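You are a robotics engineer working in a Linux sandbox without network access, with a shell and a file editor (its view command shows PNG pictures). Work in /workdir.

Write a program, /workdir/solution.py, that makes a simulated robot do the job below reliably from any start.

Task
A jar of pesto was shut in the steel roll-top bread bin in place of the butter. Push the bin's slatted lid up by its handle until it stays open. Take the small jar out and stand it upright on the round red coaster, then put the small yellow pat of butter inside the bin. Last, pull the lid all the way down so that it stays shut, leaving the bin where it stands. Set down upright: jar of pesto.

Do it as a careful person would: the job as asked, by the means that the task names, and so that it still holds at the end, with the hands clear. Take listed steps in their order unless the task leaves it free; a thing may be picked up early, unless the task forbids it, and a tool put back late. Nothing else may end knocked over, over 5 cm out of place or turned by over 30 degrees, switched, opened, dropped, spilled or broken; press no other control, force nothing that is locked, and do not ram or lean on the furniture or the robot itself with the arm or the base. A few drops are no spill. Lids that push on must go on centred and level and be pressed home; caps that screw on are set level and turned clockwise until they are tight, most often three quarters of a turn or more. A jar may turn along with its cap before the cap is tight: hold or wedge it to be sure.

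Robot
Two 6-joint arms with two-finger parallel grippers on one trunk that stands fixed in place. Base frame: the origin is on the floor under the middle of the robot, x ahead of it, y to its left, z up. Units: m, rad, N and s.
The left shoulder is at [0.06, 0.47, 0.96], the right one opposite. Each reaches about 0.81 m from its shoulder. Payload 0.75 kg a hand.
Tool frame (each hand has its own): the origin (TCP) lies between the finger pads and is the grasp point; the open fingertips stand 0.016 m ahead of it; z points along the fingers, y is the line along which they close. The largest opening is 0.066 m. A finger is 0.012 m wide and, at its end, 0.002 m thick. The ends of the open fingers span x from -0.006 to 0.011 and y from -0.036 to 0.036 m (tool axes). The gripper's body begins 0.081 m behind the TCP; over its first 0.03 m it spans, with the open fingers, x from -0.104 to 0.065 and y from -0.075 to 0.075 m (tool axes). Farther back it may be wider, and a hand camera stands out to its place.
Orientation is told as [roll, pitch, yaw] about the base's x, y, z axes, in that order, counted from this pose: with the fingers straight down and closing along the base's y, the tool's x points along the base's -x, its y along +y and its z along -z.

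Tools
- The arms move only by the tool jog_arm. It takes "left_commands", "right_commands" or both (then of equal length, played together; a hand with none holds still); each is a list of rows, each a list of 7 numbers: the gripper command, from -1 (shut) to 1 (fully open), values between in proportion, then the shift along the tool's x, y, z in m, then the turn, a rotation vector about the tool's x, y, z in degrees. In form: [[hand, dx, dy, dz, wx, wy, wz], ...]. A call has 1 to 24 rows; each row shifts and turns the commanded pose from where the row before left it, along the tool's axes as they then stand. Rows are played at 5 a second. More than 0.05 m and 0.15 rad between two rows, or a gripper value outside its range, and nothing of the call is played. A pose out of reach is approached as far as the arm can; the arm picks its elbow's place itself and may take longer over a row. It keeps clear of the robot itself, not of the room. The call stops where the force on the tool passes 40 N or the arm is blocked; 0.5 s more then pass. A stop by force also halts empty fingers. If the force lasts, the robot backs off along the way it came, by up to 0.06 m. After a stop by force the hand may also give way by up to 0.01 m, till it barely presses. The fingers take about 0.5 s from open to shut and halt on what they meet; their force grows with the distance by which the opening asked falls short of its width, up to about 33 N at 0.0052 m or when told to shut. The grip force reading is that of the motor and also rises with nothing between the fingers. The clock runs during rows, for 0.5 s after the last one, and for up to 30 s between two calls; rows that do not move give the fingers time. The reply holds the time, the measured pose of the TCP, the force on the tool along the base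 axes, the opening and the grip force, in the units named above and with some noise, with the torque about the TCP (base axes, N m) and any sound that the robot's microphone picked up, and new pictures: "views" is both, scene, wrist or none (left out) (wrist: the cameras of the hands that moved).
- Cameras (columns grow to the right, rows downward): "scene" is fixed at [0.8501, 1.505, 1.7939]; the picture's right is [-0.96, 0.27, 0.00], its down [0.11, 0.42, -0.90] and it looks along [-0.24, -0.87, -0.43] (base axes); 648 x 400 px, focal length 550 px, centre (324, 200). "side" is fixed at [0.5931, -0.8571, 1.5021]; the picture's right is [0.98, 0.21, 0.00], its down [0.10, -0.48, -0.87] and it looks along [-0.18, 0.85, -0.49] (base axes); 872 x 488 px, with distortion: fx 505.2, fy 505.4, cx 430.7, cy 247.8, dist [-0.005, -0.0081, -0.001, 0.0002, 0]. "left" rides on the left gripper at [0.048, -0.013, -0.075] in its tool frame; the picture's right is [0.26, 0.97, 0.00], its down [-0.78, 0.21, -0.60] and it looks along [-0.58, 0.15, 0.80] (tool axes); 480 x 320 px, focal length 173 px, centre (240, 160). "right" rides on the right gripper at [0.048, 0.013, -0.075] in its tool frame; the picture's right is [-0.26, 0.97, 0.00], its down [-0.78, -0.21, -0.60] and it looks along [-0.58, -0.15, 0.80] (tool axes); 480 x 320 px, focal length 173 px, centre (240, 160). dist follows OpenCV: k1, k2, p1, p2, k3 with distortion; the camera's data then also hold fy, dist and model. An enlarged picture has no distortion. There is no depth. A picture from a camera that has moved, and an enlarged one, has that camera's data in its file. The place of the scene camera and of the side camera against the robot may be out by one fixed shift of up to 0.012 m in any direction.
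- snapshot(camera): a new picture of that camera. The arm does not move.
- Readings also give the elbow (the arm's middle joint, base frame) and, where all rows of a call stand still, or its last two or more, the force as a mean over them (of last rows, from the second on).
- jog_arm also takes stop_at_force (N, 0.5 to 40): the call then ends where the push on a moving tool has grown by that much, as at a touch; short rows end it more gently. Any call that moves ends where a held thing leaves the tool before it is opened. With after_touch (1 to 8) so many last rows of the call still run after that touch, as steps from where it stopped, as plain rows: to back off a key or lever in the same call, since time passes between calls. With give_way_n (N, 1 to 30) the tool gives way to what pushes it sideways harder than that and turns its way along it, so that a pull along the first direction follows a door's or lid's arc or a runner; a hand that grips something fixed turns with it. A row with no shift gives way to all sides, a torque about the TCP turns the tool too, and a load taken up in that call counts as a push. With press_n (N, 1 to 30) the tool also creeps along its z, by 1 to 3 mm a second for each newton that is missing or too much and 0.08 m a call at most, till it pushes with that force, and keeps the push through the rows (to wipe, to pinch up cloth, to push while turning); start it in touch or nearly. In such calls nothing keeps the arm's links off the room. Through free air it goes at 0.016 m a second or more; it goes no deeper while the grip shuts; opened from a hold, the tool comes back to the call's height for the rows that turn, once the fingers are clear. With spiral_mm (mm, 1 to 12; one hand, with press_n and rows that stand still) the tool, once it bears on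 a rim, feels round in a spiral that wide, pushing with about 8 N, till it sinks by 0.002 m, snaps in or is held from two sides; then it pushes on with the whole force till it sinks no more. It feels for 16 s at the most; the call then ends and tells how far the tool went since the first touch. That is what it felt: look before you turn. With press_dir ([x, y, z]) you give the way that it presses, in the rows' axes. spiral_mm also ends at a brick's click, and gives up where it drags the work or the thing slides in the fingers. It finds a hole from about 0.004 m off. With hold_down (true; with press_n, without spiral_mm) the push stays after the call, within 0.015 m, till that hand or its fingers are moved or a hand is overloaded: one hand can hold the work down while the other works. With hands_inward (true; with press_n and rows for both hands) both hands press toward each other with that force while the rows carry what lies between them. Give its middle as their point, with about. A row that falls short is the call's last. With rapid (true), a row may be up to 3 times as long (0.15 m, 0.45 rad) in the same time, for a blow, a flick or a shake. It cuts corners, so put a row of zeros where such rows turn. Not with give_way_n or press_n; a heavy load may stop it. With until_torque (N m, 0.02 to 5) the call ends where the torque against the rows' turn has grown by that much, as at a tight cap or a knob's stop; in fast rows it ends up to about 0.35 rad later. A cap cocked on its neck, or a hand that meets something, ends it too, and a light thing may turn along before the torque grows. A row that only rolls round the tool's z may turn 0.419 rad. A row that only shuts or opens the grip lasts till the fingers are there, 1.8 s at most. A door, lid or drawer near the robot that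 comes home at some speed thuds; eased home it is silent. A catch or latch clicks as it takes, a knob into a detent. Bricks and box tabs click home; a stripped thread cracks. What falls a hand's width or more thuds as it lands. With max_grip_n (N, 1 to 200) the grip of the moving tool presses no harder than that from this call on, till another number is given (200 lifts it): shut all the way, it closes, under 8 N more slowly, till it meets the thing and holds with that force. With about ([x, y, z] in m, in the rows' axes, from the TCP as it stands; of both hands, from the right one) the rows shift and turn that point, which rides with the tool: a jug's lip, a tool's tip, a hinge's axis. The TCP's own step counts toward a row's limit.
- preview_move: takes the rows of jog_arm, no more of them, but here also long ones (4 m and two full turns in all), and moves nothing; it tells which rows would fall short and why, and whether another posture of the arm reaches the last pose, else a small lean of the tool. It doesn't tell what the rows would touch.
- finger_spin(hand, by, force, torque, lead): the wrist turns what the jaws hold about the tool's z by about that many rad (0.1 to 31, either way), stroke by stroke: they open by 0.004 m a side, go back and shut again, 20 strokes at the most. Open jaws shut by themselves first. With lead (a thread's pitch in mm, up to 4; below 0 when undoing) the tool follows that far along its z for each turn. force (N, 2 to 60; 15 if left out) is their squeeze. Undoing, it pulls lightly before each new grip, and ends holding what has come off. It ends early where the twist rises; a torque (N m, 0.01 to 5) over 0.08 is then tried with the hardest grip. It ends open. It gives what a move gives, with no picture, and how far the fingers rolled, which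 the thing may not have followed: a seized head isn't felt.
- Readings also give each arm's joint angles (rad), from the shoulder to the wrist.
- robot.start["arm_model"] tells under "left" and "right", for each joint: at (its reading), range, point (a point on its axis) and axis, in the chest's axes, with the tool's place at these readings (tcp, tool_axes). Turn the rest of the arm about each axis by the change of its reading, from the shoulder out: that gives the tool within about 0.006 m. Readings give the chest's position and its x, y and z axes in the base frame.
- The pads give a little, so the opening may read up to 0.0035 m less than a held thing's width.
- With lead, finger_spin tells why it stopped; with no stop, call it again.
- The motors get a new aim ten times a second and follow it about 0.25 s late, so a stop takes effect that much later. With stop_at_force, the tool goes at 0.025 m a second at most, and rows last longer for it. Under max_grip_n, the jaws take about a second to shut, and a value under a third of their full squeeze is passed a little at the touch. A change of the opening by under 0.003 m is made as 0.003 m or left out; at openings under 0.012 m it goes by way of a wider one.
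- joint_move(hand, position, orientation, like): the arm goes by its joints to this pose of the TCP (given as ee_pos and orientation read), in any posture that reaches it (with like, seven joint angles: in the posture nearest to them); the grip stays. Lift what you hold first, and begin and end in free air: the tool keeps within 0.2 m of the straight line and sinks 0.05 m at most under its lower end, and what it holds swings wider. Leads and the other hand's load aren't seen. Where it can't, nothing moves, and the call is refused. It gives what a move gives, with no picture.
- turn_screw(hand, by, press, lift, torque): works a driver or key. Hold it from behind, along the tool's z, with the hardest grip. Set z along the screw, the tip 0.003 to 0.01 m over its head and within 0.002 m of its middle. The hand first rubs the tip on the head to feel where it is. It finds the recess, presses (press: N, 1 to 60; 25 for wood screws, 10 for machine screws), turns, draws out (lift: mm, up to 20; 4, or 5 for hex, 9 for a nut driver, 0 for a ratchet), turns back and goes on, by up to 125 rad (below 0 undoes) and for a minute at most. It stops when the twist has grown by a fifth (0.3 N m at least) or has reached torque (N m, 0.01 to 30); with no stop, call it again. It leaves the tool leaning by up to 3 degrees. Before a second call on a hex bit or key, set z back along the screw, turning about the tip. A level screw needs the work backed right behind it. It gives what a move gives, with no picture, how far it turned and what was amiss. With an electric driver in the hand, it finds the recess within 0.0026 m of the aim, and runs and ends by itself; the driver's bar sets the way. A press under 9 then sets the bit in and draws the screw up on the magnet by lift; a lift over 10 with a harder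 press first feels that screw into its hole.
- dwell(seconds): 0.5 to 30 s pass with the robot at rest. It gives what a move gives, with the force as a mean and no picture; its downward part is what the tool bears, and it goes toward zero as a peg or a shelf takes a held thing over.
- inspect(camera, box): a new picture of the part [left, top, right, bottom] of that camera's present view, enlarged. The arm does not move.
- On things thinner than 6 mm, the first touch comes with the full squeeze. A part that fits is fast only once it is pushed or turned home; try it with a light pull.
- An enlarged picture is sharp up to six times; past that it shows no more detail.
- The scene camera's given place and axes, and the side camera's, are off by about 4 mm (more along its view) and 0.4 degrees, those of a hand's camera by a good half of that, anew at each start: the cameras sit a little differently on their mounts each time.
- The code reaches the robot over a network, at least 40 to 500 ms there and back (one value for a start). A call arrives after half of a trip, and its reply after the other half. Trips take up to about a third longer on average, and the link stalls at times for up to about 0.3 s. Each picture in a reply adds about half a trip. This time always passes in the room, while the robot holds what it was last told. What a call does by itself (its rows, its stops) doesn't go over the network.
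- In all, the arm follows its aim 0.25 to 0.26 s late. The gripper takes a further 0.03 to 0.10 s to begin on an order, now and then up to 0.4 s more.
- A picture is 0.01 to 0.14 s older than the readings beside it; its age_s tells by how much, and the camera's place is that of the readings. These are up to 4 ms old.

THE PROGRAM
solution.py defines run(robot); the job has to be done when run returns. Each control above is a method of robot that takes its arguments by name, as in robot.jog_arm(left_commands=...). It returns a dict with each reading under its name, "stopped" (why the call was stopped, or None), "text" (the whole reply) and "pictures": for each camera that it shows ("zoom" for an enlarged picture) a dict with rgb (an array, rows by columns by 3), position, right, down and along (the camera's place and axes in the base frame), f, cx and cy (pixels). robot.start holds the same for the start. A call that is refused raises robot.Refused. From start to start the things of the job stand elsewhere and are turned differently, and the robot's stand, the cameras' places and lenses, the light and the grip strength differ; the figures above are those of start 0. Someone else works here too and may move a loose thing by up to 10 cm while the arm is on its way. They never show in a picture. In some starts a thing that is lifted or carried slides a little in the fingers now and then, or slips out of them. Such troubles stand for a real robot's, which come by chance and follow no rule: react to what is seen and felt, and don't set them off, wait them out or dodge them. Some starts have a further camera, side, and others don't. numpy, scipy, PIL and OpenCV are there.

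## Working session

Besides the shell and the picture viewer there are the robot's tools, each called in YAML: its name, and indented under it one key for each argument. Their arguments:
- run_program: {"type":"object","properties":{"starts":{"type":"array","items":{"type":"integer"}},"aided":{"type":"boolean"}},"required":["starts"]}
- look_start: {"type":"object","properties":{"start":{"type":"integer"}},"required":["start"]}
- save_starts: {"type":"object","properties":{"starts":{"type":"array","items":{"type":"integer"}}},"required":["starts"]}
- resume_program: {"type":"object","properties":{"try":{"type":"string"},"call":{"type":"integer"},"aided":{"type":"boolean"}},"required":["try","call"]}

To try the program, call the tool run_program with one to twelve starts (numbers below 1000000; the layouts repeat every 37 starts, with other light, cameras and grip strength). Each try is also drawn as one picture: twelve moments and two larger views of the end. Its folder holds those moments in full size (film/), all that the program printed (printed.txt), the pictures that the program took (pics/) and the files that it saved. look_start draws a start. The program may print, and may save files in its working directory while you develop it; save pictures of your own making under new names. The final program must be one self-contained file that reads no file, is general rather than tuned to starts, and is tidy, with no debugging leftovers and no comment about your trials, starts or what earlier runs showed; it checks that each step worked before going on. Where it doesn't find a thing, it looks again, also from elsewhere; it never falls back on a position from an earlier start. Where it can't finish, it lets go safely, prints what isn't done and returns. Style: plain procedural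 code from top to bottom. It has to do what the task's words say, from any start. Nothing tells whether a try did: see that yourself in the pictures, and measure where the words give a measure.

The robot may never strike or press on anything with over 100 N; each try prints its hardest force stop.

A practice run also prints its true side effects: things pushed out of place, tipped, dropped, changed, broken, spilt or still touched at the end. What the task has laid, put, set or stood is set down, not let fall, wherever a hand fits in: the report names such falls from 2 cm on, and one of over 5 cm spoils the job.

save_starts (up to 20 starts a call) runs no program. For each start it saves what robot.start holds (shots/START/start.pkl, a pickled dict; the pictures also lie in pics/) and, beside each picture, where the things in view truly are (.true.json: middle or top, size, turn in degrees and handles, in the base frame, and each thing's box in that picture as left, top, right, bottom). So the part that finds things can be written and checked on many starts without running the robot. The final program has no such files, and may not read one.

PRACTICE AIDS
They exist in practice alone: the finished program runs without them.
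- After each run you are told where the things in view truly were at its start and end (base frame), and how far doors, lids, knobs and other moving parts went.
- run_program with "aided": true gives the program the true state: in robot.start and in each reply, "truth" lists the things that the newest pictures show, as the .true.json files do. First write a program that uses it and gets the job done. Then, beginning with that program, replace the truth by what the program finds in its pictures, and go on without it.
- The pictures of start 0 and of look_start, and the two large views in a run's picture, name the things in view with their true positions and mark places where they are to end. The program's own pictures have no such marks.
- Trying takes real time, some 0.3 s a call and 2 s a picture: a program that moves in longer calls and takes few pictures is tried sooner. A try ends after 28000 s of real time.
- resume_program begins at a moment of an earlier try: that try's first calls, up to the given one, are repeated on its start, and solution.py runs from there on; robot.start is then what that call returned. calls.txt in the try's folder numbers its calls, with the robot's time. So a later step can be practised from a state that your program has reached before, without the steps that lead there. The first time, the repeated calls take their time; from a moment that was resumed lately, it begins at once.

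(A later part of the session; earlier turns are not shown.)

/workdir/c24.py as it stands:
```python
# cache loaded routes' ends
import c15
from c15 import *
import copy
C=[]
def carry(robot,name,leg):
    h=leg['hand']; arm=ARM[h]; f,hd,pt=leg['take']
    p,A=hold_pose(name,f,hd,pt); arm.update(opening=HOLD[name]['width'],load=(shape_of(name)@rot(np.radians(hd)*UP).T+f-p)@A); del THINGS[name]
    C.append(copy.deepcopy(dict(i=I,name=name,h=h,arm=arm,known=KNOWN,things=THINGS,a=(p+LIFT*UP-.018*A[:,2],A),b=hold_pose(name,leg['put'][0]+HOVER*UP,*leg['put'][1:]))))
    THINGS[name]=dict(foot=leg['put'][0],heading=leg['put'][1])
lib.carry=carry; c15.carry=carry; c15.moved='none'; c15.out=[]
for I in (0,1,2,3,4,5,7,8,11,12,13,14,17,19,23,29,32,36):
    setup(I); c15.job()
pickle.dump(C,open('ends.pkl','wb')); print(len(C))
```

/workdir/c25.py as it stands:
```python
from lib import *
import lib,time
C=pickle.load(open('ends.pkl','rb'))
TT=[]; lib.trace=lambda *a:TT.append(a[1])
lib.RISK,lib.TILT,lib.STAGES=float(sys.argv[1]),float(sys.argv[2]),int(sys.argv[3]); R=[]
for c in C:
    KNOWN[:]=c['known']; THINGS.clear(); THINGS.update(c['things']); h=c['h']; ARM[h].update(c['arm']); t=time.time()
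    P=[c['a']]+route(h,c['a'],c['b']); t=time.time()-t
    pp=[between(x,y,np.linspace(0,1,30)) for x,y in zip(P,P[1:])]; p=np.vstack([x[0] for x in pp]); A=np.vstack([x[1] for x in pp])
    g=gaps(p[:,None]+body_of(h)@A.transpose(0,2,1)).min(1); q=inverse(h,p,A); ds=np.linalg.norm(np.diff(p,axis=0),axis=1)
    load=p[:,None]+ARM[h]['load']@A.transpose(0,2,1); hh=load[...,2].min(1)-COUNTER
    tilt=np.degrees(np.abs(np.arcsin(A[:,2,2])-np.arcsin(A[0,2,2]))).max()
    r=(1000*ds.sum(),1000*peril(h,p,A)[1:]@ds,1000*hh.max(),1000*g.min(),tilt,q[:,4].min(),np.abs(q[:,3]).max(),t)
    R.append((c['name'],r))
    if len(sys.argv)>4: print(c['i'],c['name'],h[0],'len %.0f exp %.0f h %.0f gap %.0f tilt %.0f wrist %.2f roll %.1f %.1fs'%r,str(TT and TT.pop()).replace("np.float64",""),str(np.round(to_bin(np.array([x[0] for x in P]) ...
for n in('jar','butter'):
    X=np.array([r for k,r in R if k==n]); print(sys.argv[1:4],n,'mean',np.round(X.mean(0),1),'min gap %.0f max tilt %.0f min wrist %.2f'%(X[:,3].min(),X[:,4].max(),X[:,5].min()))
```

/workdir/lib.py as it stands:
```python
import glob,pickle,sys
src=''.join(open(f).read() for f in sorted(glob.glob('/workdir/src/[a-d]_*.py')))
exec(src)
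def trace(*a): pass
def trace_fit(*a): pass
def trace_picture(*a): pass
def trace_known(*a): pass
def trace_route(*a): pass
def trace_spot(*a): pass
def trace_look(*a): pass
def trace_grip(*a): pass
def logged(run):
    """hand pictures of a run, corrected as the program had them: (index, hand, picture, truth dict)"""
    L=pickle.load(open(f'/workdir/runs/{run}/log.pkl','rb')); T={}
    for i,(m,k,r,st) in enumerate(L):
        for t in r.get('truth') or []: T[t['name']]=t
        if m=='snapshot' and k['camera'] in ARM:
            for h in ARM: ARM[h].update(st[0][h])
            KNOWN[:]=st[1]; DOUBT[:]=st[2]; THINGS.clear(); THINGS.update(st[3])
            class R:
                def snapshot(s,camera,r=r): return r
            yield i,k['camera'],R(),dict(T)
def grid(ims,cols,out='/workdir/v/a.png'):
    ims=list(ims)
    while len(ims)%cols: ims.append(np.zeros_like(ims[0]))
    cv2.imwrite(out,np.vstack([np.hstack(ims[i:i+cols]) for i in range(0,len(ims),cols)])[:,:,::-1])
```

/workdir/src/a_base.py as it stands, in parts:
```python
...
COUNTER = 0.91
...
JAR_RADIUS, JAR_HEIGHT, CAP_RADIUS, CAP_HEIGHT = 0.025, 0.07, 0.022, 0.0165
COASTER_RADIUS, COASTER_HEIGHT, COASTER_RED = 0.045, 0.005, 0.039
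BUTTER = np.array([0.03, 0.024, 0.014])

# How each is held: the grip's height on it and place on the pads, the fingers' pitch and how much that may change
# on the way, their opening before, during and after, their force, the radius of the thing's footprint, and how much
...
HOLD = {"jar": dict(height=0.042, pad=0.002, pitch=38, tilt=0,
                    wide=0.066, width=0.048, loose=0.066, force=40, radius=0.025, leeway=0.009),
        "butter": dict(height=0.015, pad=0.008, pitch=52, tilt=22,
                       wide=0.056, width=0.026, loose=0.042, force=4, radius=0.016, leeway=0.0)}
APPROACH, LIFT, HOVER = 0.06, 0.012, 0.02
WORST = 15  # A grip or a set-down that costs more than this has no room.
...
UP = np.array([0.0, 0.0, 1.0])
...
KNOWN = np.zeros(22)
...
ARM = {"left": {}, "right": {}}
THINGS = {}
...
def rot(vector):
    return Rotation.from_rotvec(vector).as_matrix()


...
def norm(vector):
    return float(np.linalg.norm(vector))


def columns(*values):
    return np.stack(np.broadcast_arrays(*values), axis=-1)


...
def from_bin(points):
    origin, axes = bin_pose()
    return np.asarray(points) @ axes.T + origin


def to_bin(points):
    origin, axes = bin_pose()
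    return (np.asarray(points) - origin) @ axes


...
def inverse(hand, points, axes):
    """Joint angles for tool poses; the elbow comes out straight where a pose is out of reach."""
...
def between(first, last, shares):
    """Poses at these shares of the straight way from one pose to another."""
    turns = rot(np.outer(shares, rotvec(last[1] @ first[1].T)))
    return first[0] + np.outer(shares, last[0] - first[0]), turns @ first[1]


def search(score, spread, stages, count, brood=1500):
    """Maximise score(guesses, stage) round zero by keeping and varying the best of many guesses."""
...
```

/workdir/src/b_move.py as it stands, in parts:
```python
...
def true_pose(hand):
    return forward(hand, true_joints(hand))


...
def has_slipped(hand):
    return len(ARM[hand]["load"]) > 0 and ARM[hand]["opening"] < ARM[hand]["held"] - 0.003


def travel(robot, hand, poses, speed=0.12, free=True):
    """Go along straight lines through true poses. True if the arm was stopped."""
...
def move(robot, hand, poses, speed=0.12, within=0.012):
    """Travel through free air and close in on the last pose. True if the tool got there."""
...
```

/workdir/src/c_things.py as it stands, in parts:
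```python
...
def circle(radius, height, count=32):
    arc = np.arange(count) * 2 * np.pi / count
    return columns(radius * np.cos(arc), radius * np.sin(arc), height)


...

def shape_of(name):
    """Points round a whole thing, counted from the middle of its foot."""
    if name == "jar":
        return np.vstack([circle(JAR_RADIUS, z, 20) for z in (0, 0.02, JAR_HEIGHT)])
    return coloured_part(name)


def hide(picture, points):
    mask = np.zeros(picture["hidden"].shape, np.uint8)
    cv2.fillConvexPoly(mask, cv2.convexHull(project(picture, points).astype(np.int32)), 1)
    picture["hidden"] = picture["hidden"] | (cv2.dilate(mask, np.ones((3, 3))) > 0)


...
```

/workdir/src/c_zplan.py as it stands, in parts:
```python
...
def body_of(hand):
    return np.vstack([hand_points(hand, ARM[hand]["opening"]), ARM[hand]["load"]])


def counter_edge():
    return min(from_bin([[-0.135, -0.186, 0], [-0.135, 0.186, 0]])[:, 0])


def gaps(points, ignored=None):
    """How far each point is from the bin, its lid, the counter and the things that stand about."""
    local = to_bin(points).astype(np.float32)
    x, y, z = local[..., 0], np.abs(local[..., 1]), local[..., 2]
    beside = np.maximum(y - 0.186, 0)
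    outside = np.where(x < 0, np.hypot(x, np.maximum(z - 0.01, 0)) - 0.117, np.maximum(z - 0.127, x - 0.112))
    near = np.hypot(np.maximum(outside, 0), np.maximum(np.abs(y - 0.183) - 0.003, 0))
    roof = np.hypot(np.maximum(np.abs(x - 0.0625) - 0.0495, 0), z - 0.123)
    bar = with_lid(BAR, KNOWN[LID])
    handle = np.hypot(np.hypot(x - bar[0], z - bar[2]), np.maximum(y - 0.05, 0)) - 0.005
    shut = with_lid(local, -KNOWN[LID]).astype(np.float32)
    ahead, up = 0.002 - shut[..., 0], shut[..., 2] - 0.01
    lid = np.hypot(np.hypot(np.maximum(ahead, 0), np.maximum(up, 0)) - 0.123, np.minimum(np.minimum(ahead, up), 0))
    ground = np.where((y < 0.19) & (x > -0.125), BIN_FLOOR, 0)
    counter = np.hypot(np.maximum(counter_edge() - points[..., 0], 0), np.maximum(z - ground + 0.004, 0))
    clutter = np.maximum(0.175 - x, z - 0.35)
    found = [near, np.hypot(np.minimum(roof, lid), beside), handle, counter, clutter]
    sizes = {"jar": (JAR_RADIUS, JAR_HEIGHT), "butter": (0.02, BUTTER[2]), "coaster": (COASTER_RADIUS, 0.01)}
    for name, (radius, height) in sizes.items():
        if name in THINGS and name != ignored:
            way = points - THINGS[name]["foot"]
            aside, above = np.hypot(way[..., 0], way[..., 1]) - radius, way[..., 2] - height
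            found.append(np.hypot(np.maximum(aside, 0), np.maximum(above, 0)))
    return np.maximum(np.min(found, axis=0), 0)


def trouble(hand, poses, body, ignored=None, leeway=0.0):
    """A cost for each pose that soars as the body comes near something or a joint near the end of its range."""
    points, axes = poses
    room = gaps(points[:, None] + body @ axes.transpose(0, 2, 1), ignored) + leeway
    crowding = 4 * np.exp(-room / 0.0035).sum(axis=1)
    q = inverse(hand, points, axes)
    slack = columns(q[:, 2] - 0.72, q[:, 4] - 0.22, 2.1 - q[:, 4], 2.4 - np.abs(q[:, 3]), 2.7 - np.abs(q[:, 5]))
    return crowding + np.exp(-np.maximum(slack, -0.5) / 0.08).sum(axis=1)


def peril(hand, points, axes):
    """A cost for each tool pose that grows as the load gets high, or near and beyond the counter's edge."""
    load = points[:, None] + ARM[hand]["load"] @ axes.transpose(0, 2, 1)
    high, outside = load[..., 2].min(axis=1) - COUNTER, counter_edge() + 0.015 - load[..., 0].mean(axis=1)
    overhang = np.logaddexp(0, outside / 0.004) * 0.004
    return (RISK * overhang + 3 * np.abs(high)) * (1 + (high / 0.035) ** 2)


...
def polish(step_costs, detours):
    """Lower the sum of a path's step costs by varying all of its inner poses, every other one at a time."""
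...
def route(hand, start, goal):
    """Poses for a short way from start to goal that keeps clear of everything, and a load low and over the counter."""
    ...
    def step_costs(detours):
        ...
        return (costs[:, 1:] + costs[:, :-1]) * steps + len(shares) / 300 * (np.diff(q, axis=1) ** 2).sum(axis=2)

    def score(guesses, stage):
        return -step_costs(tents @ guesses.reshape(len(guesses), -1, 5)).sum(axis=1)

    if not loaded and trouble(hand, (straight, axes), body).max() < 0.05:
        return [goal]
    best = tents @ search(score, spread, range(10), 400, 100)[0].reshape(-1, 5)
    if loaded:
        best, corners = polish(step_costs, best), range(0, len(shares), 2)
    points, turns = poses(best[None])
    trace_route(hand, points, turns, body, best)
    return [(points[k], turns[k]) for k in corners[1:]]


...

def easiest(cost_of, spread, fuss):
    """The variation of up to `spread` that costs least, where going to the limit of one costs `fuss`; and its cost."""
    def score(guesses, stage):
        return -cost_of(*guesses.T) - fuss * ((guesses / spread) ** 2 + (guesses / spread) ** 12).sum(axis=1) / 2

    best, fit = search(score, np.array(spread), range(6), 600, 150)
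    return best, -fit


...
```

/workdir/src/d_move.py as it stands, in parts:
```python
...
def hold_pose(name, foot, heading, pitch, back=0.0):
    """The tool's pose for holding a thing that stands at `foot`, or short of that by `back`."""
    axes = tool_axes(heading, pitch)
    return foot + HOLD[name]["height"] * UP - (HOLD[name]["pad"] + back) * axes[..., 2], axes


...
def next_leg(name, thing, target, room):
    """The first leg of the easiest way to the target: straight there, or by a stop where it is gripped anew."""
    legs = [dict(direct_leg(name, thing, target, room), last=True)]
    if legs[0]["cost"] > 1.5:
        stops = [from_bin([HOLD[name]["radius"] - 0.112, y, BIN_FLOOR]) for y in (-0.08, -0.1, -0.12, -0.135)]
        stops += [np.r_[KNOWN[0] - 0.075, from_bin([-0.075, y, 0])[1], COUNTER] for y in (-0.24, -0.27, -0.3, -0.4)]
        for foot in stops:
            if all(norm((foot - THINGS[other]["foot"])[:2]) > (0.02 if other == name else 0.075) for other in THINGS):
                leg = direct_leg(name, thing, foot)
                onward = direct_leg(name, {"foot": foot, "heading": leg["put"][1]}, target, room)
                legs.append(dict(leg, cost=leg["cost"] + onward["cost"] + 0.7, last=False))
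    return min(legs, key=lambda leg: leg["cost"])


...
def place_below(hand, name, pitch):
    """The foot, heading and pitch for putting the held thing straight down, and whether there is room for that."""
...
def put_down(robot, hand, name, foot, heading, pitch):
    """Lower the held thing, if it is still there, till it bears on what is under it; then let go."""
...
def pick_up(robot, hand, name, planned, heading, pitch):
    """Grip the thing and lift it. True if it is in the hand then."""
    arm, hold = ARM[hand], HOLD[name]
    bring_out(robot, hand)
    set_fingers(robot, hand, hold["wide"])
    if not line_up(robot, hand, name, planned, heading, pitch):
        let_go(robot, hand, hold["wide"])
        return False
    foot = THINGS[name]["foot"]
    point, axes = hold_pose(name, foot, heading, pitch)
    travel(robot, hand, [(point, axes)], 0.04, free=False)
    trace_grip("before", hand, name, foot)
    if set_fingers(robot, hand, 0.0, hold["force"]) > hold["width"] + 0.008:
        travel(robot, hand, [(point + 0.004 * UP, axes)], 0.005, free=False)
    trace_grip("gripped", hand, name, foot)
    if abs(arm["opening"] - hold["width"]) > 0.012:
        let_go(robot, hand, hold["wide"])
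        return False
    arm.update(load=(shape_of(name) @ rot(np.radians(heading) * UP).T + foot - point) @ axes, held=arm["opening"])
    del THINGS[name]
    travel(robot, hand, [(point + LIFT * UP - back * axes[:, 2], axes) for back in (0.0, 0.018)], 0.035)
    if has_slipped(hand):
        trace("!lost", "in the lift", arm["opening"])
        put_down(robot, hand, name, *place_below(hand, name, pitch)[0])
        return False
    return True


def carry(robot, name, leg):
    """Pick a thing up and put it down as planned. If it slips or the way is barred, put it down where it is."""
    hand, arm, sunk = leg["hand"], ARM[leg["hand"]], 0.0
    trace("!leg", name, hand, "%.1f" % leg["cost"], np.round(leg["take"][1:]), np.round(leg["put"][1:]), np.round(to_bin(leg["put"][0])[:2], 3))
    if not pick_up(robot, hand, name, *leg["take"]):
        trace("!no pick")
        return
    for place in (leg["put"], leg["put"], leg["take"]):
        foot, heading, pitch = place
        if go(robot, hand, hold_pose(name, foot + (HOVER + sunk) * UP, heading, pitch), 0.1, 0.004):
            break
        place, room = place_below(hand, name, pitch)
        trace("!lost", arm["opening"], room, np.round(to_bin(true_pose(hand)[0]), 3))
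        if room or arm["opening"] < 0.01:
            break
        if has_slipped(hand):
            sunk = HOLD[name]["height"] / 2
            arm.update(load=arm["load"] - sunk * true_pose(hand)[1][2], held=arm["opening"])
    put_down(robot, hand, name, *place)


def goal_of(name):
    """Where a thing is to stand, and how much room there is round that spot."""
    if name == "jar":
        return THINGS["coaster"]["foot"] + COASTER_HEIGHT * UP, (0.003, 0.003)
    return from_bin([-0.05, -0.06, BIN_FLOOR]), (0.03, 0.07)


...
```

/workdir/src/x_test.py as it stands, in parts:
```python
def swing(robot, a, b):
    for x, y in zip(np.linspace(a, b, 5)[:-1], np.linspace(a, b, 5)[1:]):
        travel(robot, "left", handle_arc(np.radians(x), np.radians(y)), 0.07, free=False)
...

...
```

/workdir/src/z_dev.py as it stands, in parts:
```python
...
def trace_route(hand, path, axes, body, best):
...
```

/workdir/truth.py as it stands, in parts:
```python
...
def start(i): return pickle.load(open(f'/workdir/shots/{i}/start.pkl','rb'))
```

```bash
cd /workdir; python3 - <<'E'
def cut(f,a,b,new):
    s=open(f).read(); i=s.index(a); j=s.index(b,i); open(f,'w').write(s[:i]+new+s[j:])
def sub(f,a,b):
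    s=open(f).read(); assert s.count(a)==1,(f,a,s.count(a)); open(f,'w').write(s.replace(a,b))
sub('src/c_zplan.py','''    if loaded:
        best, corners = polish(step_costs, best), range(0, len(shares), 2)
    points, turns = poses(best[None])
''','''    points, turns = poses((polish(step_costs, best) if loaded else best)[None])
    if loaded:
        swept = np.linalg.norm(np.diff(points[:, None] + body @ turns.transpose(0, 2, 1), axis=0), axis=2).mean(axis=1)
        corners = [0, *np.nonzero(np.diff(np.cumsum(swept[:-1]) // 0.012, prepend=0))[0] + 1, corners[-1]]
''')
sub('src/d_move.py','''held=arm["opening"])
    del THINGS[name]
    travel(robot, hand, [(point + LIFT * UP - back * axes[:, 2], axes) for back in (0.0, 0.018)], 0.035)
''','''held=arm["opening"])
    arm["leeway"] = hold["leeway"]
    del THINGS[name]
    travel(robot, hand, [(point + LIFT * UP, axes)], 0.035)
''')
cut('src/d_move.py','def carry','def goal_of','''def haul(robot, hand, goal):
    """Take the load to a pose a few centimetres at a time, checking the grip after each. True if it got there."""
    poses = route(hand, true_pose(hand), goal)
    stretches = [poses[k:k + 3] for k in range(0, len(poses), 3)]
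    return all(move(robot, hand, stretch, 0.065, 0.004 if stretch is stretches[-1] else 0.008) for stretch in stretches)


def carry(robot, name, leg):
    """Pick a thing up and put it down as planned. If it slips or the way is barred, put it down where it is."""
    hand, arm, sunk = leg["hand"], ARM[leg["hand"]], 0.0
    trace("!leg", name, hand, "%.1f" % leg["cost"], np.round(leg["take"][1:]), np.round(leg["put"][1:]), np.round(to_bin(leg["put"][0])[:2], 3))
    if not pick_up(robot, hand, name, *leg["take"]):
        trace("!no pick")
        return
    for place in (leg["put"], leg["put"], leg["take"]):
        foot, heading, pitch = place
        if haul(robot, hand, hold_pose(name, foot + (HOVER + sunk) * UP, heading, pitch)):
            break
        place, room = place_below(hand, name, pitch)
        trace("!lost", arm["opening"], room, np.round(to_bin(true_pose(hand)[0]), 3))
        if room or arm["opening"] < 0.01:
            break
        if has_slipped(hand):
            point, axes = true_pose(hand)
            drop = (point + arm["load"] @ axes.T)[:, 2].min() - COUNTER
            arm.update(load=arm["load"] - drop * axes[2], held=arm["opening"])
            sunk += drop
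    put_down(robot, hand, name, *place)


''')
s=open('c24.py').read().replace("a=(p+LIFT*UP-.018*A[:,2],A)","a=(p+LIFT*UP,A)").replace("del THINGS[name]","arm['leeway']=HOLD[name]['leeway']; del THINGS[name]")
open('c24.py','w').write(s)
open('c25.py','w').write('''from lib import *
import lib,time
C=pickle.load(open('ends.pkl','rb'))
lib.RISK,lib.TILT,lib.ITER=float(sys.argv[1]),float(sys.argv[2]),int(sys.argv[3]); R=[]; PL=[]
for c in C:
    if len(sys.argv)>5 and c['name']!=sys.argv[5]: continue
    KNOWN[:]=c['known']; THINGS.clear(); THINGS.update(c['things']); h=c['h']; ARM[h].update(c['arm']); ARM[h]['leeway']=HOLD[c['name']]['leeway']; t=time.time()
    P=[c['a']]+route(h,c['a'],c['b']); t=time.time()-t
    pp=[between(x,y,np.linspace(0,1,8)) for x,y in zip(P,P[1:])]; p=np.vstack([x[0] for x in pp]); A=np.vstack([x[1] for x in pp])
    B=body_of(h); G=gaps(p[:,None]+B@A.transpose(0,2,1)); nl=len(ARM[h]['load']); q=inverse(h,p,A); ds=np.linalg.norm(np.diff(p,axis=0),axis=1)
    load=p[:,None]+ARM[h]['load']@A.transpose(0,2,1); hh=load[...,2].min(1)-COUNTER; out=counter_edge()-load[...,0].mean(1)
    tilt=np.degrees(np.abs(np.arcsin(A[:,2,2])-np.arcsin(A[0,2,2]))).max(); near=out>-.015
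    fin=(B[:,2]>-.04)&(np.arange(len(B))<len(B)-nl); bod=B[:-nl,2]<=-.04
    r=(1000*ds.sum(),1000*(out>0)[1:]@ds,1000*near[1:]@ds,1000*out.max(),1000*hh.min(),1000*hh.max(),1000*np.r_[0,hh[near]].max(),1000*G[:,-nl:].min(),1000*G[:,fin].min(),1000*G[:,:-nl][:,bod].min(),tilt,q[:,4].min(),np.abs(q[:,3]).max(),q[:,2].min(),t)
    R.append((c['name'],r)); PL.append((c,to_bin(load.mean(1)),hh,A,KNOWN.copy(),counter_edge()))
    if len(sys.argv)>4: print('%2d'%c['i'],c['name'][:3],h[0],'len %3.0f out %3.0f near %3.0f max %3.0f h %2.0f-%2.0f hnear %2.0f gap load %2.0f fin %2.0f body %2.0f tilt %2.0f wrist %.2f roll %.1f elbow %.2f %.1fs'%r,len(P))
pickle.dump(PL,open('paths.pkl','wb'))
for n in('jar','butter'):
    X=np.array([r for k,r in R if k==n])
    if len(X): print(sys.argv[1:4],n,'mean',np.round(X.mean(0),1).tolist())
''')
E
export OMP_NUM_THREADS=1; time python3 c24.py && time python3 c25.py 25 3 150 v
```

```text
50
 0 jar r len 431 out  45 near  95 max  10 h  9-27 hnear 17 gap load  3 fin  2 body 19 tilt 16 wrist 0.42 roll 1.1 elbow 0.88 6.2s 30
 0 but r len 494 out  37 near  99 max  10 h 10-24 hnear 19 gap load  1 fin  4 body 29 tilt 13 wrist 0.51 roll 1.0 elbow 0.95 4.7s 29
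 1 jar l len 275 out  56 near 104 max  14 h  9-28 hnear 20 gap load  0 fin  6 body 21 tilt  3 wrist 0.60 roll 1.6 elbow 0.81 6.2s 21
 1 but r len 505 out  33 near 101 max   8 h  9-25 hnear 21 gap load  0 fin  5 body 29 tilt 19 wrist 0.46 roll 1.2 elbow 0.85 3.7s 27
 1 but l len  80 out   0 near   0 max -39 h 18-28 hnear  0 gap load 16 fin 21 body 22 tilt  3 wrist 0.61 roll 0.5 elbow 1.34 3.5s 9
 2 jar l len  60 out   0 near   0 max -48 h 18-26 hnear  0 gap load 16 fin 44 body 28 tilt  2 wrist 0.61 roll 0.8 elbow 1.27 5.6s 7
 2 jar r len 322 out   0 near   0 max -17 h 16-28 hnear  0 gap load  0 fin  0 body 29 tilt  4 wrist 0.60 roll 1.3 elbow 0.94 6.0s 21
 2 but r len 290 out   0 near   0 max -17 h 12-24 hnear  0 gap load  0 fin  0 body 26 tilt 11 wrist 0.45 roll 0.9 elbow 0.89 4.7s 21
 3 jar l len 290 out   0 near   0 max -17 h 18-26 hnear  0 gap load  0 fin  0 body 20 tilt  4 wrist 0.37 roll 1.5 elbow 0.73 5.9s 20
 3 but r len 490 out  33 near 102 max   8 h 10-61 hnear 20 gap load  2 fin  0 body  4 tilt 16 wrist 0.59 roll 1.2 elbow 0.88 3.7s 26
 3 but l len 105 out   0 near   0 max -29 h 18-27 hnear  0 gap load 16 fin 21 body 24 tilt  1 wrist 0.53 roll 0.5 elbow 1.42 3.1s 12
 4 jar r len 383 out   0 near   0 max -17 h 13-27 hnear  0 gap load  0 fin  0 body 23 tilt 11 wrist 0.45 roll 0.9 elbow 1.22 5.8s 27
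 4 but r len 332 out   0 near   0 max -27 h 12-25 hnear  0 gap load  0 fin  0 body 24 tilt  7 wrist 0.57 roll 0.5 elbow 1.11 3.9s 21
 5 jar l len  60 out   0 near   0 max -48 h 18-26 hnear  0 gap load 16 fin 44 body 28 tilt  2 wrist 0.61 roll 0.8 elbow 1.27 5.1s 7
 5 jar r len 275 out   0 near  27 max -13 h 18-28 hnear 24 gap load  0 fin  0 body 25 tilt 14 wrist 0.42 roll 1.4 elbow 0.95 5.7s 21
 5 but r len 493 out  29 near 100 max   6 h 12-34 hnear 21 gap load  0 fin  0 body  0 tilt 16 wrist 0.51 roll 0.9 elbow 0.88 4.5s 23
 7 jar r len 400 out   0 near   0 max -16 h 14-27 hnear  0 gap load  0 fin  0 body 23 tilt 12 wrist 0.45 roll 0.9 elbow 1.23 4.6s 28
 7 but r len 453 out   0 near   0 max -22 h 12-25 hnear  0 gap load  2 fin  0 body 22 tilt  4 wrist 0.50 roll 0.5 elbow 1.07 3.6s 28
 8 jar l len  72 out   0 near   0 max -64 h 18-26 hnear  0 gap load 16 fin 37 body 30 tilt  3 wrist 0.61 roll 0.9 elbow 1.42 4.8s 8
 8 jar r len 321 out   0 near   0 max -25 h 12-27 hnear  0 gap load  0 fin  0 body 24 tilt 15 wrist 0.43 roll 1.1 elbow 0.92 5.5s 21
 8 but r len 477 out  46 near 102 max  10 h  8-24 hnear 18 gap load  0 fin  4 body 26 tilt 18 wrist 0.89 roll 1.1 elbow 0.86 4.3s 28
11 jar l len 264 out  44 near  97 max  10 h 11-27 hnear 23 gap load  0 fin  4 body 37 tilt  5 wrist 0.64 roll 1.5 elbow 0.85 5.6s 18
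11 but r len 396 out 138 near 198 max  25 h  5-23 hnear 20 gap load  1 fin  4 body 32 tilt 14 wrist 0.45 roll 1.1 elbow 0.94 3.5s 28
11 but l len  83 out   0 near   0 max -35 h 18-26 hnear  0 gap load 16 fin 21 body 22 tilt  4 wrist 0.61 roll 0.5 elbow 1.58 3.5s 9
12 jar r len 328 out   0 near   0 max -31 h 14-27 hnear  0 gap load  0 fin  0 body 16 tilt 19 wrist 0.41 roll 1.4 elbow 0.88 5.0s 23
12 but r len 425 out   0 near   0 max -22 h 12-24 hnear  0 gap load 11 fin 17 body 18 tilt  8 wrist 0.60 roll 1.1 elbow 0.89 5.1s 29
13 jar r len 266 out   0 near   0 max -17 h 17-27 hnear  0 gap load 10 fin 11 body 32 tilt 13 wrist 0.42 roll 1.2 elbow 1.43 4.6s 25
13 but r len 469 out   0 near   0 max -25 h 12-26 hnear  0 gap load  0 fin  0 body 23 tilt  6 wrist 0.54 roll 0.7 elbow 1.21 4.6s 23
14 jar r len 398 out   0 near   0 max -24 h 12-27 hnear  0 gap load  0 fin  0 body 14 tilt 20 wrist 0.39 roll 1.4 elbow 0.83 5.8s 29
14 but r len 545 out  59 near 102 max   7 h 12-24 hnear 19 gap load  4 fin 10 body 32 tilt 15 wrist 0.50 roll 0.9 elbow 0.92 3.8s 36
17 but r len 186 out   0 near   0 max -104 h 12-20 hnear  0 gap load 16 fin 21 body 46 tilt  4 wrist 0.64 roll 0.1 elbow 1.08 4.7s 16
17 jar l len 249 out   0 near  33 max -14 h 16-21 hnear 17 gap load  0 fin  0 body 28 tilt  4 wrist 0.60 roll 1.5 elbow 0.91 6.3s 18
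17 jar r len 183 out   0 near   0 max -18 h 11-27 hnear  0 gap load 12 fin 35 body 54 tilt  2 wrist 0.63 roll 1.1 elbow 1.56 6.2s 16
17 but r len 473 out  28 near 102 max   5 h 11-23 hnear 19 gap load  1 fin  3 body 32 tilt 16 wrist 0.42 roll 0.9 elbow 0.91 4.8s 32
17 but l len  80 out   0 near   0 max -38 h 18-30 hnear  0 gap load 16 fin 21 body 24 tilt  3 wrist 0.55 roll 0.6 elbow 1.53 3.4s 10
19 jar l len 292 out  49 near 105 max  13 h 10-22 hnear 17 gap load  0 fin  2 body 23 tilt  4 wrist 0.64 roll 1.5 elbow 0.89 4.9s 20
19 jar r len 140 out   0 near   0 max -60 h 12-27 hnear  0 gap load 13 fin 38 body 55 tilt  2 wrist 0.60 roll 1.0 elbow 1.45 6.1s 13
19 but r len 492 out  42 near 107 max   9 h  9-24 hnear 20 gap load  1 fin  6 body 23 tilt 13 wrist 0.41 roll 1.3 elbow 0.87 4.8s 33
23 jar l len 294 out  56 near 107 max  14 h  9-21 hnear 17 gap load  1 fin  3 body 23 tilt  4 wrist 0.64 roll 1.5 elbow 0.89 6.2s 21
23 jar r len 142 out   0 near   0 max -60 h 12-27 hnear  0 gap load 12 fin 43 body 59 tilt  6 wrist 0.49 roll 1.0 elbow 1.31 6.4s 16
23 but r len 407 out  30 near 101 max   7 h 11-24 hnear 21 gap load  0 fin  4 body 23 tilt 13 wrist 0.68 roll 1.4 elbow 0.86 4.2s 27
29 jar l len 272 out   0 near   0 max -16 h 18-27 hnear  0 gap load  0 fin  0 body 33 tilt  2 wrist 0.65 roll 1.2 elbow 1.05 4.8s 20
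29 but r len 333 out  48 near 222 max   7 h  9-27 hnear 27 gap load  0 fin  4 body 23 tilt 19 wrist 0.42 roll 1.3 elbow 0.80 5.0s 26
29 but l len  74 out   0 near   0 max -26 h 18-27 hnear  0 gap load 16 fin 21 body 21 tilt  4 wrist 0.56 roll 0.4 elbow 1.69 3.9s 8
32 jar l len 247 out   0 near   0 max -19 h 18-27 hnear  0 gap load  0 fin  0 body 29 tilt  5 wrist 0.53 roll 1.7 elbow 0.90 6.1s 19
32 but r len 506 out  31 near 110 max   7 h 11-24 hnear 21 gap load  0 fin  5 body 23 tilt 19 wrist 0.42 roll 1.4 elbow 0.81 4.9s 31
32 but l len  95 out   0 near   0 max -39 h 18-26 hnear  0 gap load 16 fin 21 body 21 tilt  5 wrist 0.56 roll 0.5 elbow 1.64 4.7s 11
36 but r len 212 out   0 near   0 max -104 h 12-20 hnear  0 gap load 16 fin 21 body 39 tilt  5 wrist 0.62 roll 0.3 elbow 1.06 3.5s 19
36 jar r len 312 out   0 near   0 max -16 h 15-27 hnear  0 gap load  0 fin  0 body 19 tilt  3 wrist 0.60 roll 1.5 elbow 0.90 6.1s 23
36 but r len 483 out  35 near  93 max   8 h 11-27 hnear 22 gap load  1 fin  4 body 31 tilt 12 wrist 0.45 roll 0.9 elbow 0.97 4.3s 31
['25', '3', '150'] jar mean [261.5, 10.4, 23.6, -19.9, 14.1, 26.3, 5.6, 4.1, 11.3, 28.7, 7.4, 0.5, 1.2, 1.1, 5.6]
['25', '3', '150'] butter mean [345.2, 22.6, 59.2, -15.7, 12.3, 26.6, 10.3, 5.9, 9.2, 24.6, 10.3, 0.5, 0.8, 1.1, 4.2]
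real	1m52.911s
user	1m46.682s
sys	0m6.151s

real	4m4.487s
user	3m23.722s
sys	0m40.688s
```

```bash
cd /workdir; python3 - <<'E'
def cut(f,a,b,new):
    s=open(f).read(); i=s.index(a); j=s.index(b,i); open(f,'w').write(s[:i]+new+s[j:])
def sub(f,a,b):
    s=open(f).read(); assert s.count(a)==1,(f,a,s.count(a)); open(f,'w').write(s.replace(a,b))
cut('src/a_base.py','# How each is held','APPROACH, LIFT','''# The radius and the height that each thing takes up.
SIZE = {"jar": (JAR_RADIUS, JAR_HEIGHT), "butter": (0.019, BUTTER[2]), "coaster": (COASTER_RADIUS, 0.01)}

# How each is held: the grip's height on it and place on the pads, the fingers' pitch and how much that may change
# on the way, their opening before, during and after, their force, and its berth as a share of the hand's.
HOLD = {"jar": dict(height=0.042, pad=0.002, pitch=38, tilt=0,
                    wide=0.066, width=0.048, loose=0.066, force=40, berth=0.35),
        "butter": dict(height=0.015, pad=0.008, pitch=52, tilt=22,
                       wide=0.056, width=0.026, loose=0.042, force=4, berth=0.7)}
''')
cut('src/c_things.py','def shape_of','def hide','''def shape_of(name):
    """Points round a whole thing, counted from the middle of its foot."""
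    radius, height = SIZE[name]
    return np.vstack([circle(radius, share * height, 24) for share in (0, 0.3, 1)])


''')
sub('src/c_zplan.py','''    sizes = {"jar": (JAR_RADIUS, JAR_HEIGHT), "butter": (0.02, BUTTER[2]), "coaster": (COASTER_RADIUS, 0.01)}
    for name, (radius, height) in sizes.items():
''','''    for name, (radius, height) in SIZE.items():
''')
sub('src/c_zplan.py','ignored=None, leeway=0.0):','ignored=None, berth=1.0):')
sub('src/c_zplan.py','''    room = gaps(points[:, None] + body @ axes.transpose(0, 2, 1), ignored) + leeway
''','''    room = gaps(points[:, None] + body @ axes.transpose(0, 2, 1), ignored) / berth
''')
cut('src/c_zplan.py','def peril','def easiest','''def step_costs(hand, poses, costs, paths):
    """What each step of each path costs, by its length, by what its poses cost and by how far the joints swing."""
    points, q, costs = (part.reshape(paths, len(part) // paths, -1) for part in (poses[0], inverse(hand, *poses), costs))
    count = points.shape[1]
    steps = np.linalg.norm(np.diff(points, axis=1), axis=2) + 0.06 / count
    return (costs[:, 1:, 0] + costs[:, :-1, 0] + 0.15) * steps + count / 300 * (np.diff(q, axis=1) ** 2).sum(axis=2)


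def tents(corners):
    """For each inner corner of a path, how much of that corner's detour each step takes."""
    return np.array([np.interp(range(corners[-1] + 1), corners, peak) for peak in np.eye(len(corners))[1:-1]]).T


def route(hand, start, goal):
    """Poses for a short way from start to goal that keeps the empty hand clear of everything."""
    body, corners = body_of(hand), [0, 9, 21, 30]
    straight, axes = between(start, goal, np.linspace(0, 1, corners[-1] + 1))

    def poses(guesses):
        detours = (tents(corners) @ guesses.reshape(len(guesses), -1, 4)).reshape(-1, 4)
        turns = np.tile(axes, (len(guesses), 1, 1)) @ rot(np.outer(detours[:, 3], [0, 1, 0]))
        return np.tile(straight, (len(guesses), 1)) + detours[:, :3], turns

    def score(guesses, stage):
        path = poses(guesses)
        tilts = 0.05 * (guesses[:, 3::4] ** 2).sum(axis=1)
        return -step_costs(hand, path, trouble(hand, path, body), len(guesses)).sum(axis=1) - tilts

    if trouble(hand, (straight, axes), body).max() < 0.05:
        return [goal]
    best = search(score, np.tile([0.15, 0.15, 0.15, 0.35], 2), range(10), 400, 100)[0]
    points, turns = poses(best[None])
    trace_route(hand, points, turns, body, best)
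    return [(points[k], turns[k]) for k in corners[1:]]


def go(robot, hand, goal, speed=0.15, within=0.012):
    """Take the empty hand round everything to a pose in free air. True if it got there."""
    return move(robot, hand, route(hand, true_pose(hand), goal), speed, within)


def round_the_wall(first, last):
    """Evenly spaced points from one point to another, round the front of the bin's right wall if that lies between."""
    (_, y0, z0), (_, y1, z1) = to_bin([first, last])
    bend = np.zeros((0, 3))
    if (y0 + 0.183) * (y1 + 0.183) < 0:
        arc = np.linspace(-1.2, 1.2, 9) * np.sign(y1 - y0)
        bend = columns(-0.116 - 0.04 * np.cos(arc), -0.183 + 0.04 * np.sin(arc), min(z0, z1))
    corners = np.vstack([first, from_bin(bend[(bend[:, 1] - y0) * (bend[:, 1] - y1) < 0]), last])
    along = np.r_[0, np.cumsum(np.linalg.norm(np.diff(corners, axis=0), axis=1))]
    spots = np.linspace(0, along[-1], int(along[-1] / 0.009) + 7)
    return columns(*(np.interp(spots, along, column) for column in corners.T))


def peril(hand, points, axes):
    """A cost for each tool pose that grows as the load gets high, or near and beyond the counter's edge."""
    load = points[:, None] + ARM[hand]["load"] @ axes.transpose(0, 2, 1)
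    high, outside = load[..., 2].min(axis=1) - COUNTER, counter_edge() + 0.015 - load[..., 0].mean(axis=1)
    overhang = 0.004 * np.logaddexp(0, outside / 0.004)
    return (RISK * overhang + 2 * np.abs(high)) * (1 + (high / 0.035) ** 2)


RISK, TILT, ITER = 25, 3, 150


def polish(costs_of, detours):
    """Lower the sum of a path's step costs by varying all of its inner poses, every other one at a time."""
    unit = np.array([0.01, 0.01, 0.15, 0.15])
    nudges = np.zeros((9, *detours.shape))
    for k in range(8):
        nudges[k + 1, 1 + k % 2:-1:2, k // 2] = 1

    def padded(values):
        return np.pad(values.reshape(-1, 4), ((1, 1), (0, 0))) * unit

    def cost_and_slopes(values):
        costs = costs_of(padded(values) + 0.003 * nudges * unit)
        rises = (costs - costs[0]) / costs[0].sum() / 0.003
        return np.log(costs[0].sum()), np.einsum("kp,kpd->pd", rises[:, 1:] + rises[:, :-1], nudges[:, 1:-1]).ravel()

    first = (detours / unit)[1:-1].ravel()
    return padded(minimize(cost_and_slopes, first, jac=True, method="L-BFGS-B", options={"maxfun": ITER}).x)


def route_with_load(hand, start, goal, berth):
    """Closely spaced poses from start to goal that keep the load level, low and as far as can be over the counter."""
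    body, line = body_of(hand), round_the_wall(start[0], goal[0])
    berths = np.interp(body[:, 2], [-0.06, -0.03], [1, berth])
    axes = between(start, goal, np.linspace(0, 1, len(line)))[1]
    aside = np.cross(UP, gaussian_filter1d(np.gradient(line, axis=0), 2, axis=0))
    aside /= np.linalg.norm(aside, axis=1, keepdims=True) + 1e-9
    shares = tents(np.linspace(0, len(line) - 1, 6).astype(int))

    def poses(detours):
        points = line + detours[..., :1] * aside + detours[..., 1:2] * UP
        swings, tilts = rot(np.outer(detours[..., 2], UP)), rot(np.outer(detours[..., 3], [0, 1, 0]))
        return points.reshape(-1, 3), swings @ np.tile(axes, (len(detours), 1, 1)) @ tilts

    def costs_of(detours):
        path = poses(detours)
        costs = trouble(hand, path, body, berth=berths) + peril(hand, *path) + TILT * detours[..., 3].ravel() ** 2
        return step_costs(hand, path, costs, len(detours))

    def score(guesses, stage):
        return -costs_of(shares @ guesses.reshape(len(guesses), -1, 4)).sum(axis=1)

    rough = search(score, np.tile([0.06, 0.025, 0.5, 0.2], 4), range(7), 250, 70)[0]
    points, turns = poses(polish(costs_of, shares @ rough.reshape(-1, 4))[None])
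    trace_route(hand, points, turns, body, rough)
    return list(zip(points, turns))[1:]


''')
sub('src/d_move.py','''(shape_of(name) @ rot(np.radians(heading) * UP).T + foot - point)''','''(shape_of(name) + foot - point)''')
sub('src/d_move.py','''    arm["leeway"] = hold["leeway"]
''','')
sub('src/d_move.py','''def haul(robot, hand, goal):''','''def haul(robot, hand, name, goal):''')
sub('src/d_move.py','''route(hand, true_pose(hand), goal)
    stretches = [poses[k:k + 3] for k in range(0, len(poses), 3)]''','''route_with_load(hand, true_pose(hand), goal, HOLD[name]["berth"])
    stretches = [poses[k:k + 4] for k in range(0, len(poses), 4)]''')
sub('src/d_move.py','''haul(robot, hand, hold_pose''','''haul(robot, hand, name, hold_pose''')
s=open('src/d_move.py').read().replace('HOLD[name]["radius"] - 0.112','SIZE[name][0] - 0.112').replace('HOLD[name]["radius"]','SIZE[name][0]'); open('src/d_move.py','w').write(s)
sub('c24.py',"arm['leeway']=HOLD[name]['leeway']; ","")
sub('c25.py',"ARM[h]['leeway']=HOLD[c['name']]['leeway']; ","")
sub('c25.py',"route(h,c['a'],c['b'])","route_with_load(h,c['a'],c['b'],HOLD[c['name']]['berth'])")
sub('c25.py',"np.linspace(0,1,8)","np.linspace(0,1,4)")
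E
export OMP_NUM_THREADS=1; time python3 c24.py; (python3 c25.py 25 3 150 v jar > p1.txt & python3 c25.py 25 3 150 v butter > p2.txt; wait); cat p1.txt p2.txt
```

```text
50
 0 jar r len 427 out  48 near  89 max   8 h  8-25 hnear 18 gap load  5 fin  5 body 19 tilt 19 wrist 0.44 roll 1.2 elbow 0.88 4.8s 56
 1 jar l len 272 out  61 near 100 max  11 h  8-25 hnear 18 gap load  6 fin  6 body 20 tilt  6 wrist 0.60 roll 1.6 elbow 0.81 3.3s 38
 2 jar l len  45 out   0 near   0 max -48 h 14-26 hnear  0 gap load 12 fin 41 body 28 tilt  1 wrist 0.62 roll 0.7 elbow 1.29 0.4s 11
 2 jar r len 337 out  54 near  95 max  10 h  9-25 hnear 14 gap load  5 fin  5 body 25 tilt 15 wrist 0.45 roll 1.0 elbow 0.92 3.8s 46
 3 jar l len 313 out  61 near  99 max  11 h  8-25 hnear 13 gap load  6 fin  6 body 18 tilt  5 wrist 0.40 roll 1.5 elbow 0.73 2.9s 42
 4 jar r len 410 out  59 near 100 max  10 h  9-25 hnear 14 gap load  6 fin  5 body 22 tilt 11 wrist 0.46 roll 1.0 elbow 1.25 4.1s 54
 5 jar l len  45 out   0 near   0 max -48 h 14-26 hnear  0 gap load 12 fin 41 body 28 tilt  1 wrist 0.62 roll 0.7 elbow 1.29 0.5s 11
 5 jar r len 259 out  55 near  96 max  10 h 10-25 hnear 14 gap load  5 fin  5 body 26 tilt 16 wrist 0.47 roll 1.4 elbow 0.95 3.1s 37
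 7 jar r len 422 out  56 near  94 max   9 h  7-25 hnear 14 gap load  5 fin  5 body 27 tilt 13 wrist 0.45 roll 1.0 elbow 1.23 5.2s 55
 8 jar l len  45 out   0 near   0 max -65 h 14-26 hnear  0 gap load 12 fin 41 body 30 tilt  1 wrist 0.62 roll 0.8 elbow 1.42 0.6s 11
 8 jar r len 372 out  54 near  93 max   9 h  8-25 hnear 13 gap load  5 fin  6 body 24 tilt 17 wrist 0.42 roll 1.1 elbow 0.92 2.6s 49
11 jar l len 262 out  59 near 100 max  10 h  9-25 hnear 20 gap load  6 fin  6 body 39 tilt  7 wrist 0.64 roll 1.5 elbow 0.85 2.2s 36
12 jar r len 357 out   0 near   0 max -21 h  8-25 hnear  0 gap load  8 fin  7 body 16 tilt 16 wrist 0.42 roll 1.4 elbow 0.87 4.4s 47
13 jar r len 256 out   0 near   0 max -20 h 14-25 hnear  0 gap load  8 fin  7 body 31 tilt 13 wrist 0.45 roll 1.2 elbow 1.43 3.0s 37
14 jar r len 429 out  46 near  89 max   8 h  8-25 hnear 19 gap load  5 fin  5 body 14 tilt 21 wrist 0.44 roll 1.4 elbow 0.83 5.2s 56
17 jar l len 271 out  63 near 100 max  11 h  8-20 hnear 13 gap load  6 fin  6 body 26 tilt  5 wrist 0.60 roll 1.5 elbow 0.91 3.2s 38
17 jar r len  94 out   0 near   0 max -60 h 12-25 hnear  0 gap load  9 fin 38 body 53 tilt  1 wrist 0.63 roll 0.9 elbow 1.53 1.0s 17
19 jar l len 293 out  63 near 101 max  11 h  8-20 hnear 13 gap load  6 fin  6 body 23 tilt  5 wrist 0.64 roll 1.5 elbow 0.89 3.4s 40
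19 jar r len 106 out   0 near   0 max -60 h 10-25 hnear  0 gap load  9 fin 34 body 55 tilt  1 wrist 0.60 roll 0.9 elbow 1.45 1.6s 18
23 jar l len 294 out  63 near 101 max  11 h  8-20 hnear 13 gap load  6 fin  5 body 23 tilt  5 wrist 0.64 roll 1.5 elbow 0.89 3.7s 40
23 jar r len  93 out   0 near   0 max -60 h 12-25 hnear  0 gap load  9 fin 40 body 62 tilt  7 wrist 0.49 roll 1.0 elbow 1.31 1.0s 17
29 jar l len 295 out  63 near  99 max  11 h  8-25 hnear 13 gap load  6 fin  5 body 33 tilt  6 wrist 0.65 roll 1.2 elbow 1.05 2.2s 40
32 jar l len 270 out  58 near  98 max  11 h  9-25 hnear 18 gap load  6 fin  6 body 33 tilt  6 wrist 0.53 roll 1.7 elbow 0.90 2.4s 38
36 jar r len 341 out  61 near  99 max  11 h  8-25 hnear 13 gap load  6 fin  6 body 19 tilt  5 wrist 0.60 roll 1.5 elbow 0.90 3.3s 45
['25', '3', '150'] jar mean [262.9, 38.5, 64.7, -9.2, 9.7, 24.5, 10.0, 7.0, 14.0, 28.8, 8.4, 0.5, 1.2, 1.1, 2.8]
 0 but r len 484 out  71 near 107 max  14 h 10-22 hnear 17 gap load 12 fin 16 body 29 tilt 12 wrist 0.57 roll 1.0 elbow 0.95 5.3s 60
 1 but r len 521 out  71 near 194 max  14 h  9-24 hnear 22 gap load 12 fin 16 body 27 tilt 18 wrist 0.51 roll 1.2 elbow 0.85 4.9s 62
 1 but l len  42 out   0 near   0 max -42 h 18-26 hnear  0 gap load 16 fin 21 body 23 tilt  2 wrist 0.66 roll 0.5 elbow 1.42 0.4s 11
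 2 but r len 318 out  71 near 108 max  14 h 12-23 hnear 18 gap load 13 fin 15 body 25 tilt 11 wrist 0.48 roll 1.0 elbow 0.89 3.4s 41
 3 but r len 553 out  70 near 104 max  14 h  9-53 hnear 16 gap load 12 fin 15 body 12 tilt 16 wrist 0.49 roll 1.2 elbow 0.85 5.1s 57
 3 but l len  47 out   0 near   0 max -42 h 18-26 hnear  0 gap load 16 fin 21 body 26 tilt  1 wrist 0.61 roll 0.5 elbow 1.41 0.6s 12
 4 but r len 371 out  70 near 107 max  14 h 12-24 hnear 19 gap load 13 fin 14 body 24 tilt  6 wrist 0.59 roll 0.6 elbow 1.11 4.3s 48
 5 but r len 522 out 113 near 218 max  14 h  9-25 hnear 24 gap load 12 fin 16 body 27 tilt 16 wrist 0.51 roll 1.1 elbow 0.88 5.1s 60
 7 but r len 484 out  69 near 107 max  14 h 12-25 hnear 20 gap load 13 fin 14 body 22 tilt  4 wrist 0.50 roll 0.7 elbow 1.07 5.2s 60
 8 but r len 479 out  68 near 108 max  14 h  8-22 hnear 16 gap load 12 fin 16 body 26 tilt 17 wrist 0.91 roll 1.1 elbow 0.86 4.7s 59
11 but r len 397 out 136 near 182 max  14 h  9-26 hnear 25 gap load 12 fin 16 body 31 tilt 14 wrist 0.47 roll 1.1 elbow 0.93 3.5s 50
11 but l len  53 out   0 near   0 max -42 h 18-26 hnear  0 gap load 16 fin 21 body 22 tilt  4 wrist 0.56 roll 0.6 elbow 1.61 0.6s 12
12 but r len 426 out   0 near   0 max -17 h 12-24 hnear  0 gap load 15 fin 20 body 18 tilt  8 wrist 0.60 roll 1.0 elbow 0.89 3.0s 54
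13 but r len 506 out   0 near  26 max -14 h 12-29 hnear 19 gap load 15 fin 17 body 23 tilt  6 wrist 0.51 roll 0.7 elbow 1.21 4.5s 57
14 but r len 544 out  70 near 107 max  14 h  9-22 hnear 17 gap load 12 fin 16 body 33 tilt 15 wrist 0.53 roll 1.0 elbow 0.92 5.6s 66
17 but r len 184 out   0 near   0 max -104 h 12-19 hnear  0 gap load 16 fin 21 body 46 tilt  4 wrist 0.65 roll 0.0 elbow 1.08 2.0s 27
17 but r len 485 out  70 near 109 max  14 h  8-21 hnear 17 gap load 12 fin 16 body 30 tilt 17 wrist 0.46 roll 0.9 elbow 0.89 5.1s 59
17 but l len  55 out   0 near   0 max -42 h 18-25 hnear  0 gap load 16 fin 21 body 22 tilt  2 wrist 0.58 roll 0.5 elbow 1.62 0.5s 13
19 but r len 499 out  68 near 106 max  14 h 10-22 hnear 17 gap load 12 fin 16 body 23 tilt 12 wrist 0.41 roll 1.2 elbow 0.87 4.6s 60
23 but r len 419 out  70 near 109 max  14 h  9-22 hnear 17 gap load 12 fin 16 body 23 tilt 12 wrist 0.68 roll 1.3 elbow 0.86 4.8s 52
29 but r len 348 out  70 near 188 max  14 h  9-27 hnear 27 gap load 12 fin 15 body 21 tilt 17 wrist 0.45 roll 1.3 elbow 0.79 5.1s 43
29 but l len  53 out   0 near   0 max -42 h 18-26 hnear  0 gap load 16 fin 21 body 23 tilt  4 wrist 0.57 roll 0.5 elbow 1.74 0.7s 12
32 but r len 514 out  71 near 125 max  14 h  9-24 hnear 20 gap load 12 fin 16 body 21 tilt 17 wrist 0.44 roll 1.4 elbow 0.80 6.5s 63
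32 but l len  53 out   0 near   0 max -42 h 18-26 hnear  0 gap load 16 fin 21 body 25 tilt  4 wrist 0.54 roll 0.6 elbow 1.74 0.7s 12
36 but r len 210 out   0 near   0 max -104 h 12-19 hnear  0 gap load 16 fin 21 body 39 tilt  5 wrist 0.62 roll 0.3 elbow 1.06 3.1s 30
36 but r len 494 out  68 near 107 max  14 h 10-29 hnear 17 gap load 12 fin 16 body 31 tilt 11 wrist 0.45 roll 0.9 elbow 0.97 7.6s 60
['25', '3', '150'] butter mean [348.6, 47.2, 81.2, -10.1, 11.9, 25.3, 12.6, 13.6, 17.4, 25.9, 9.9, 0.6, 0.9, 1.1, 3.7]
real	1m48.665s
user	1m41.483s
sys	0m7.115s
```

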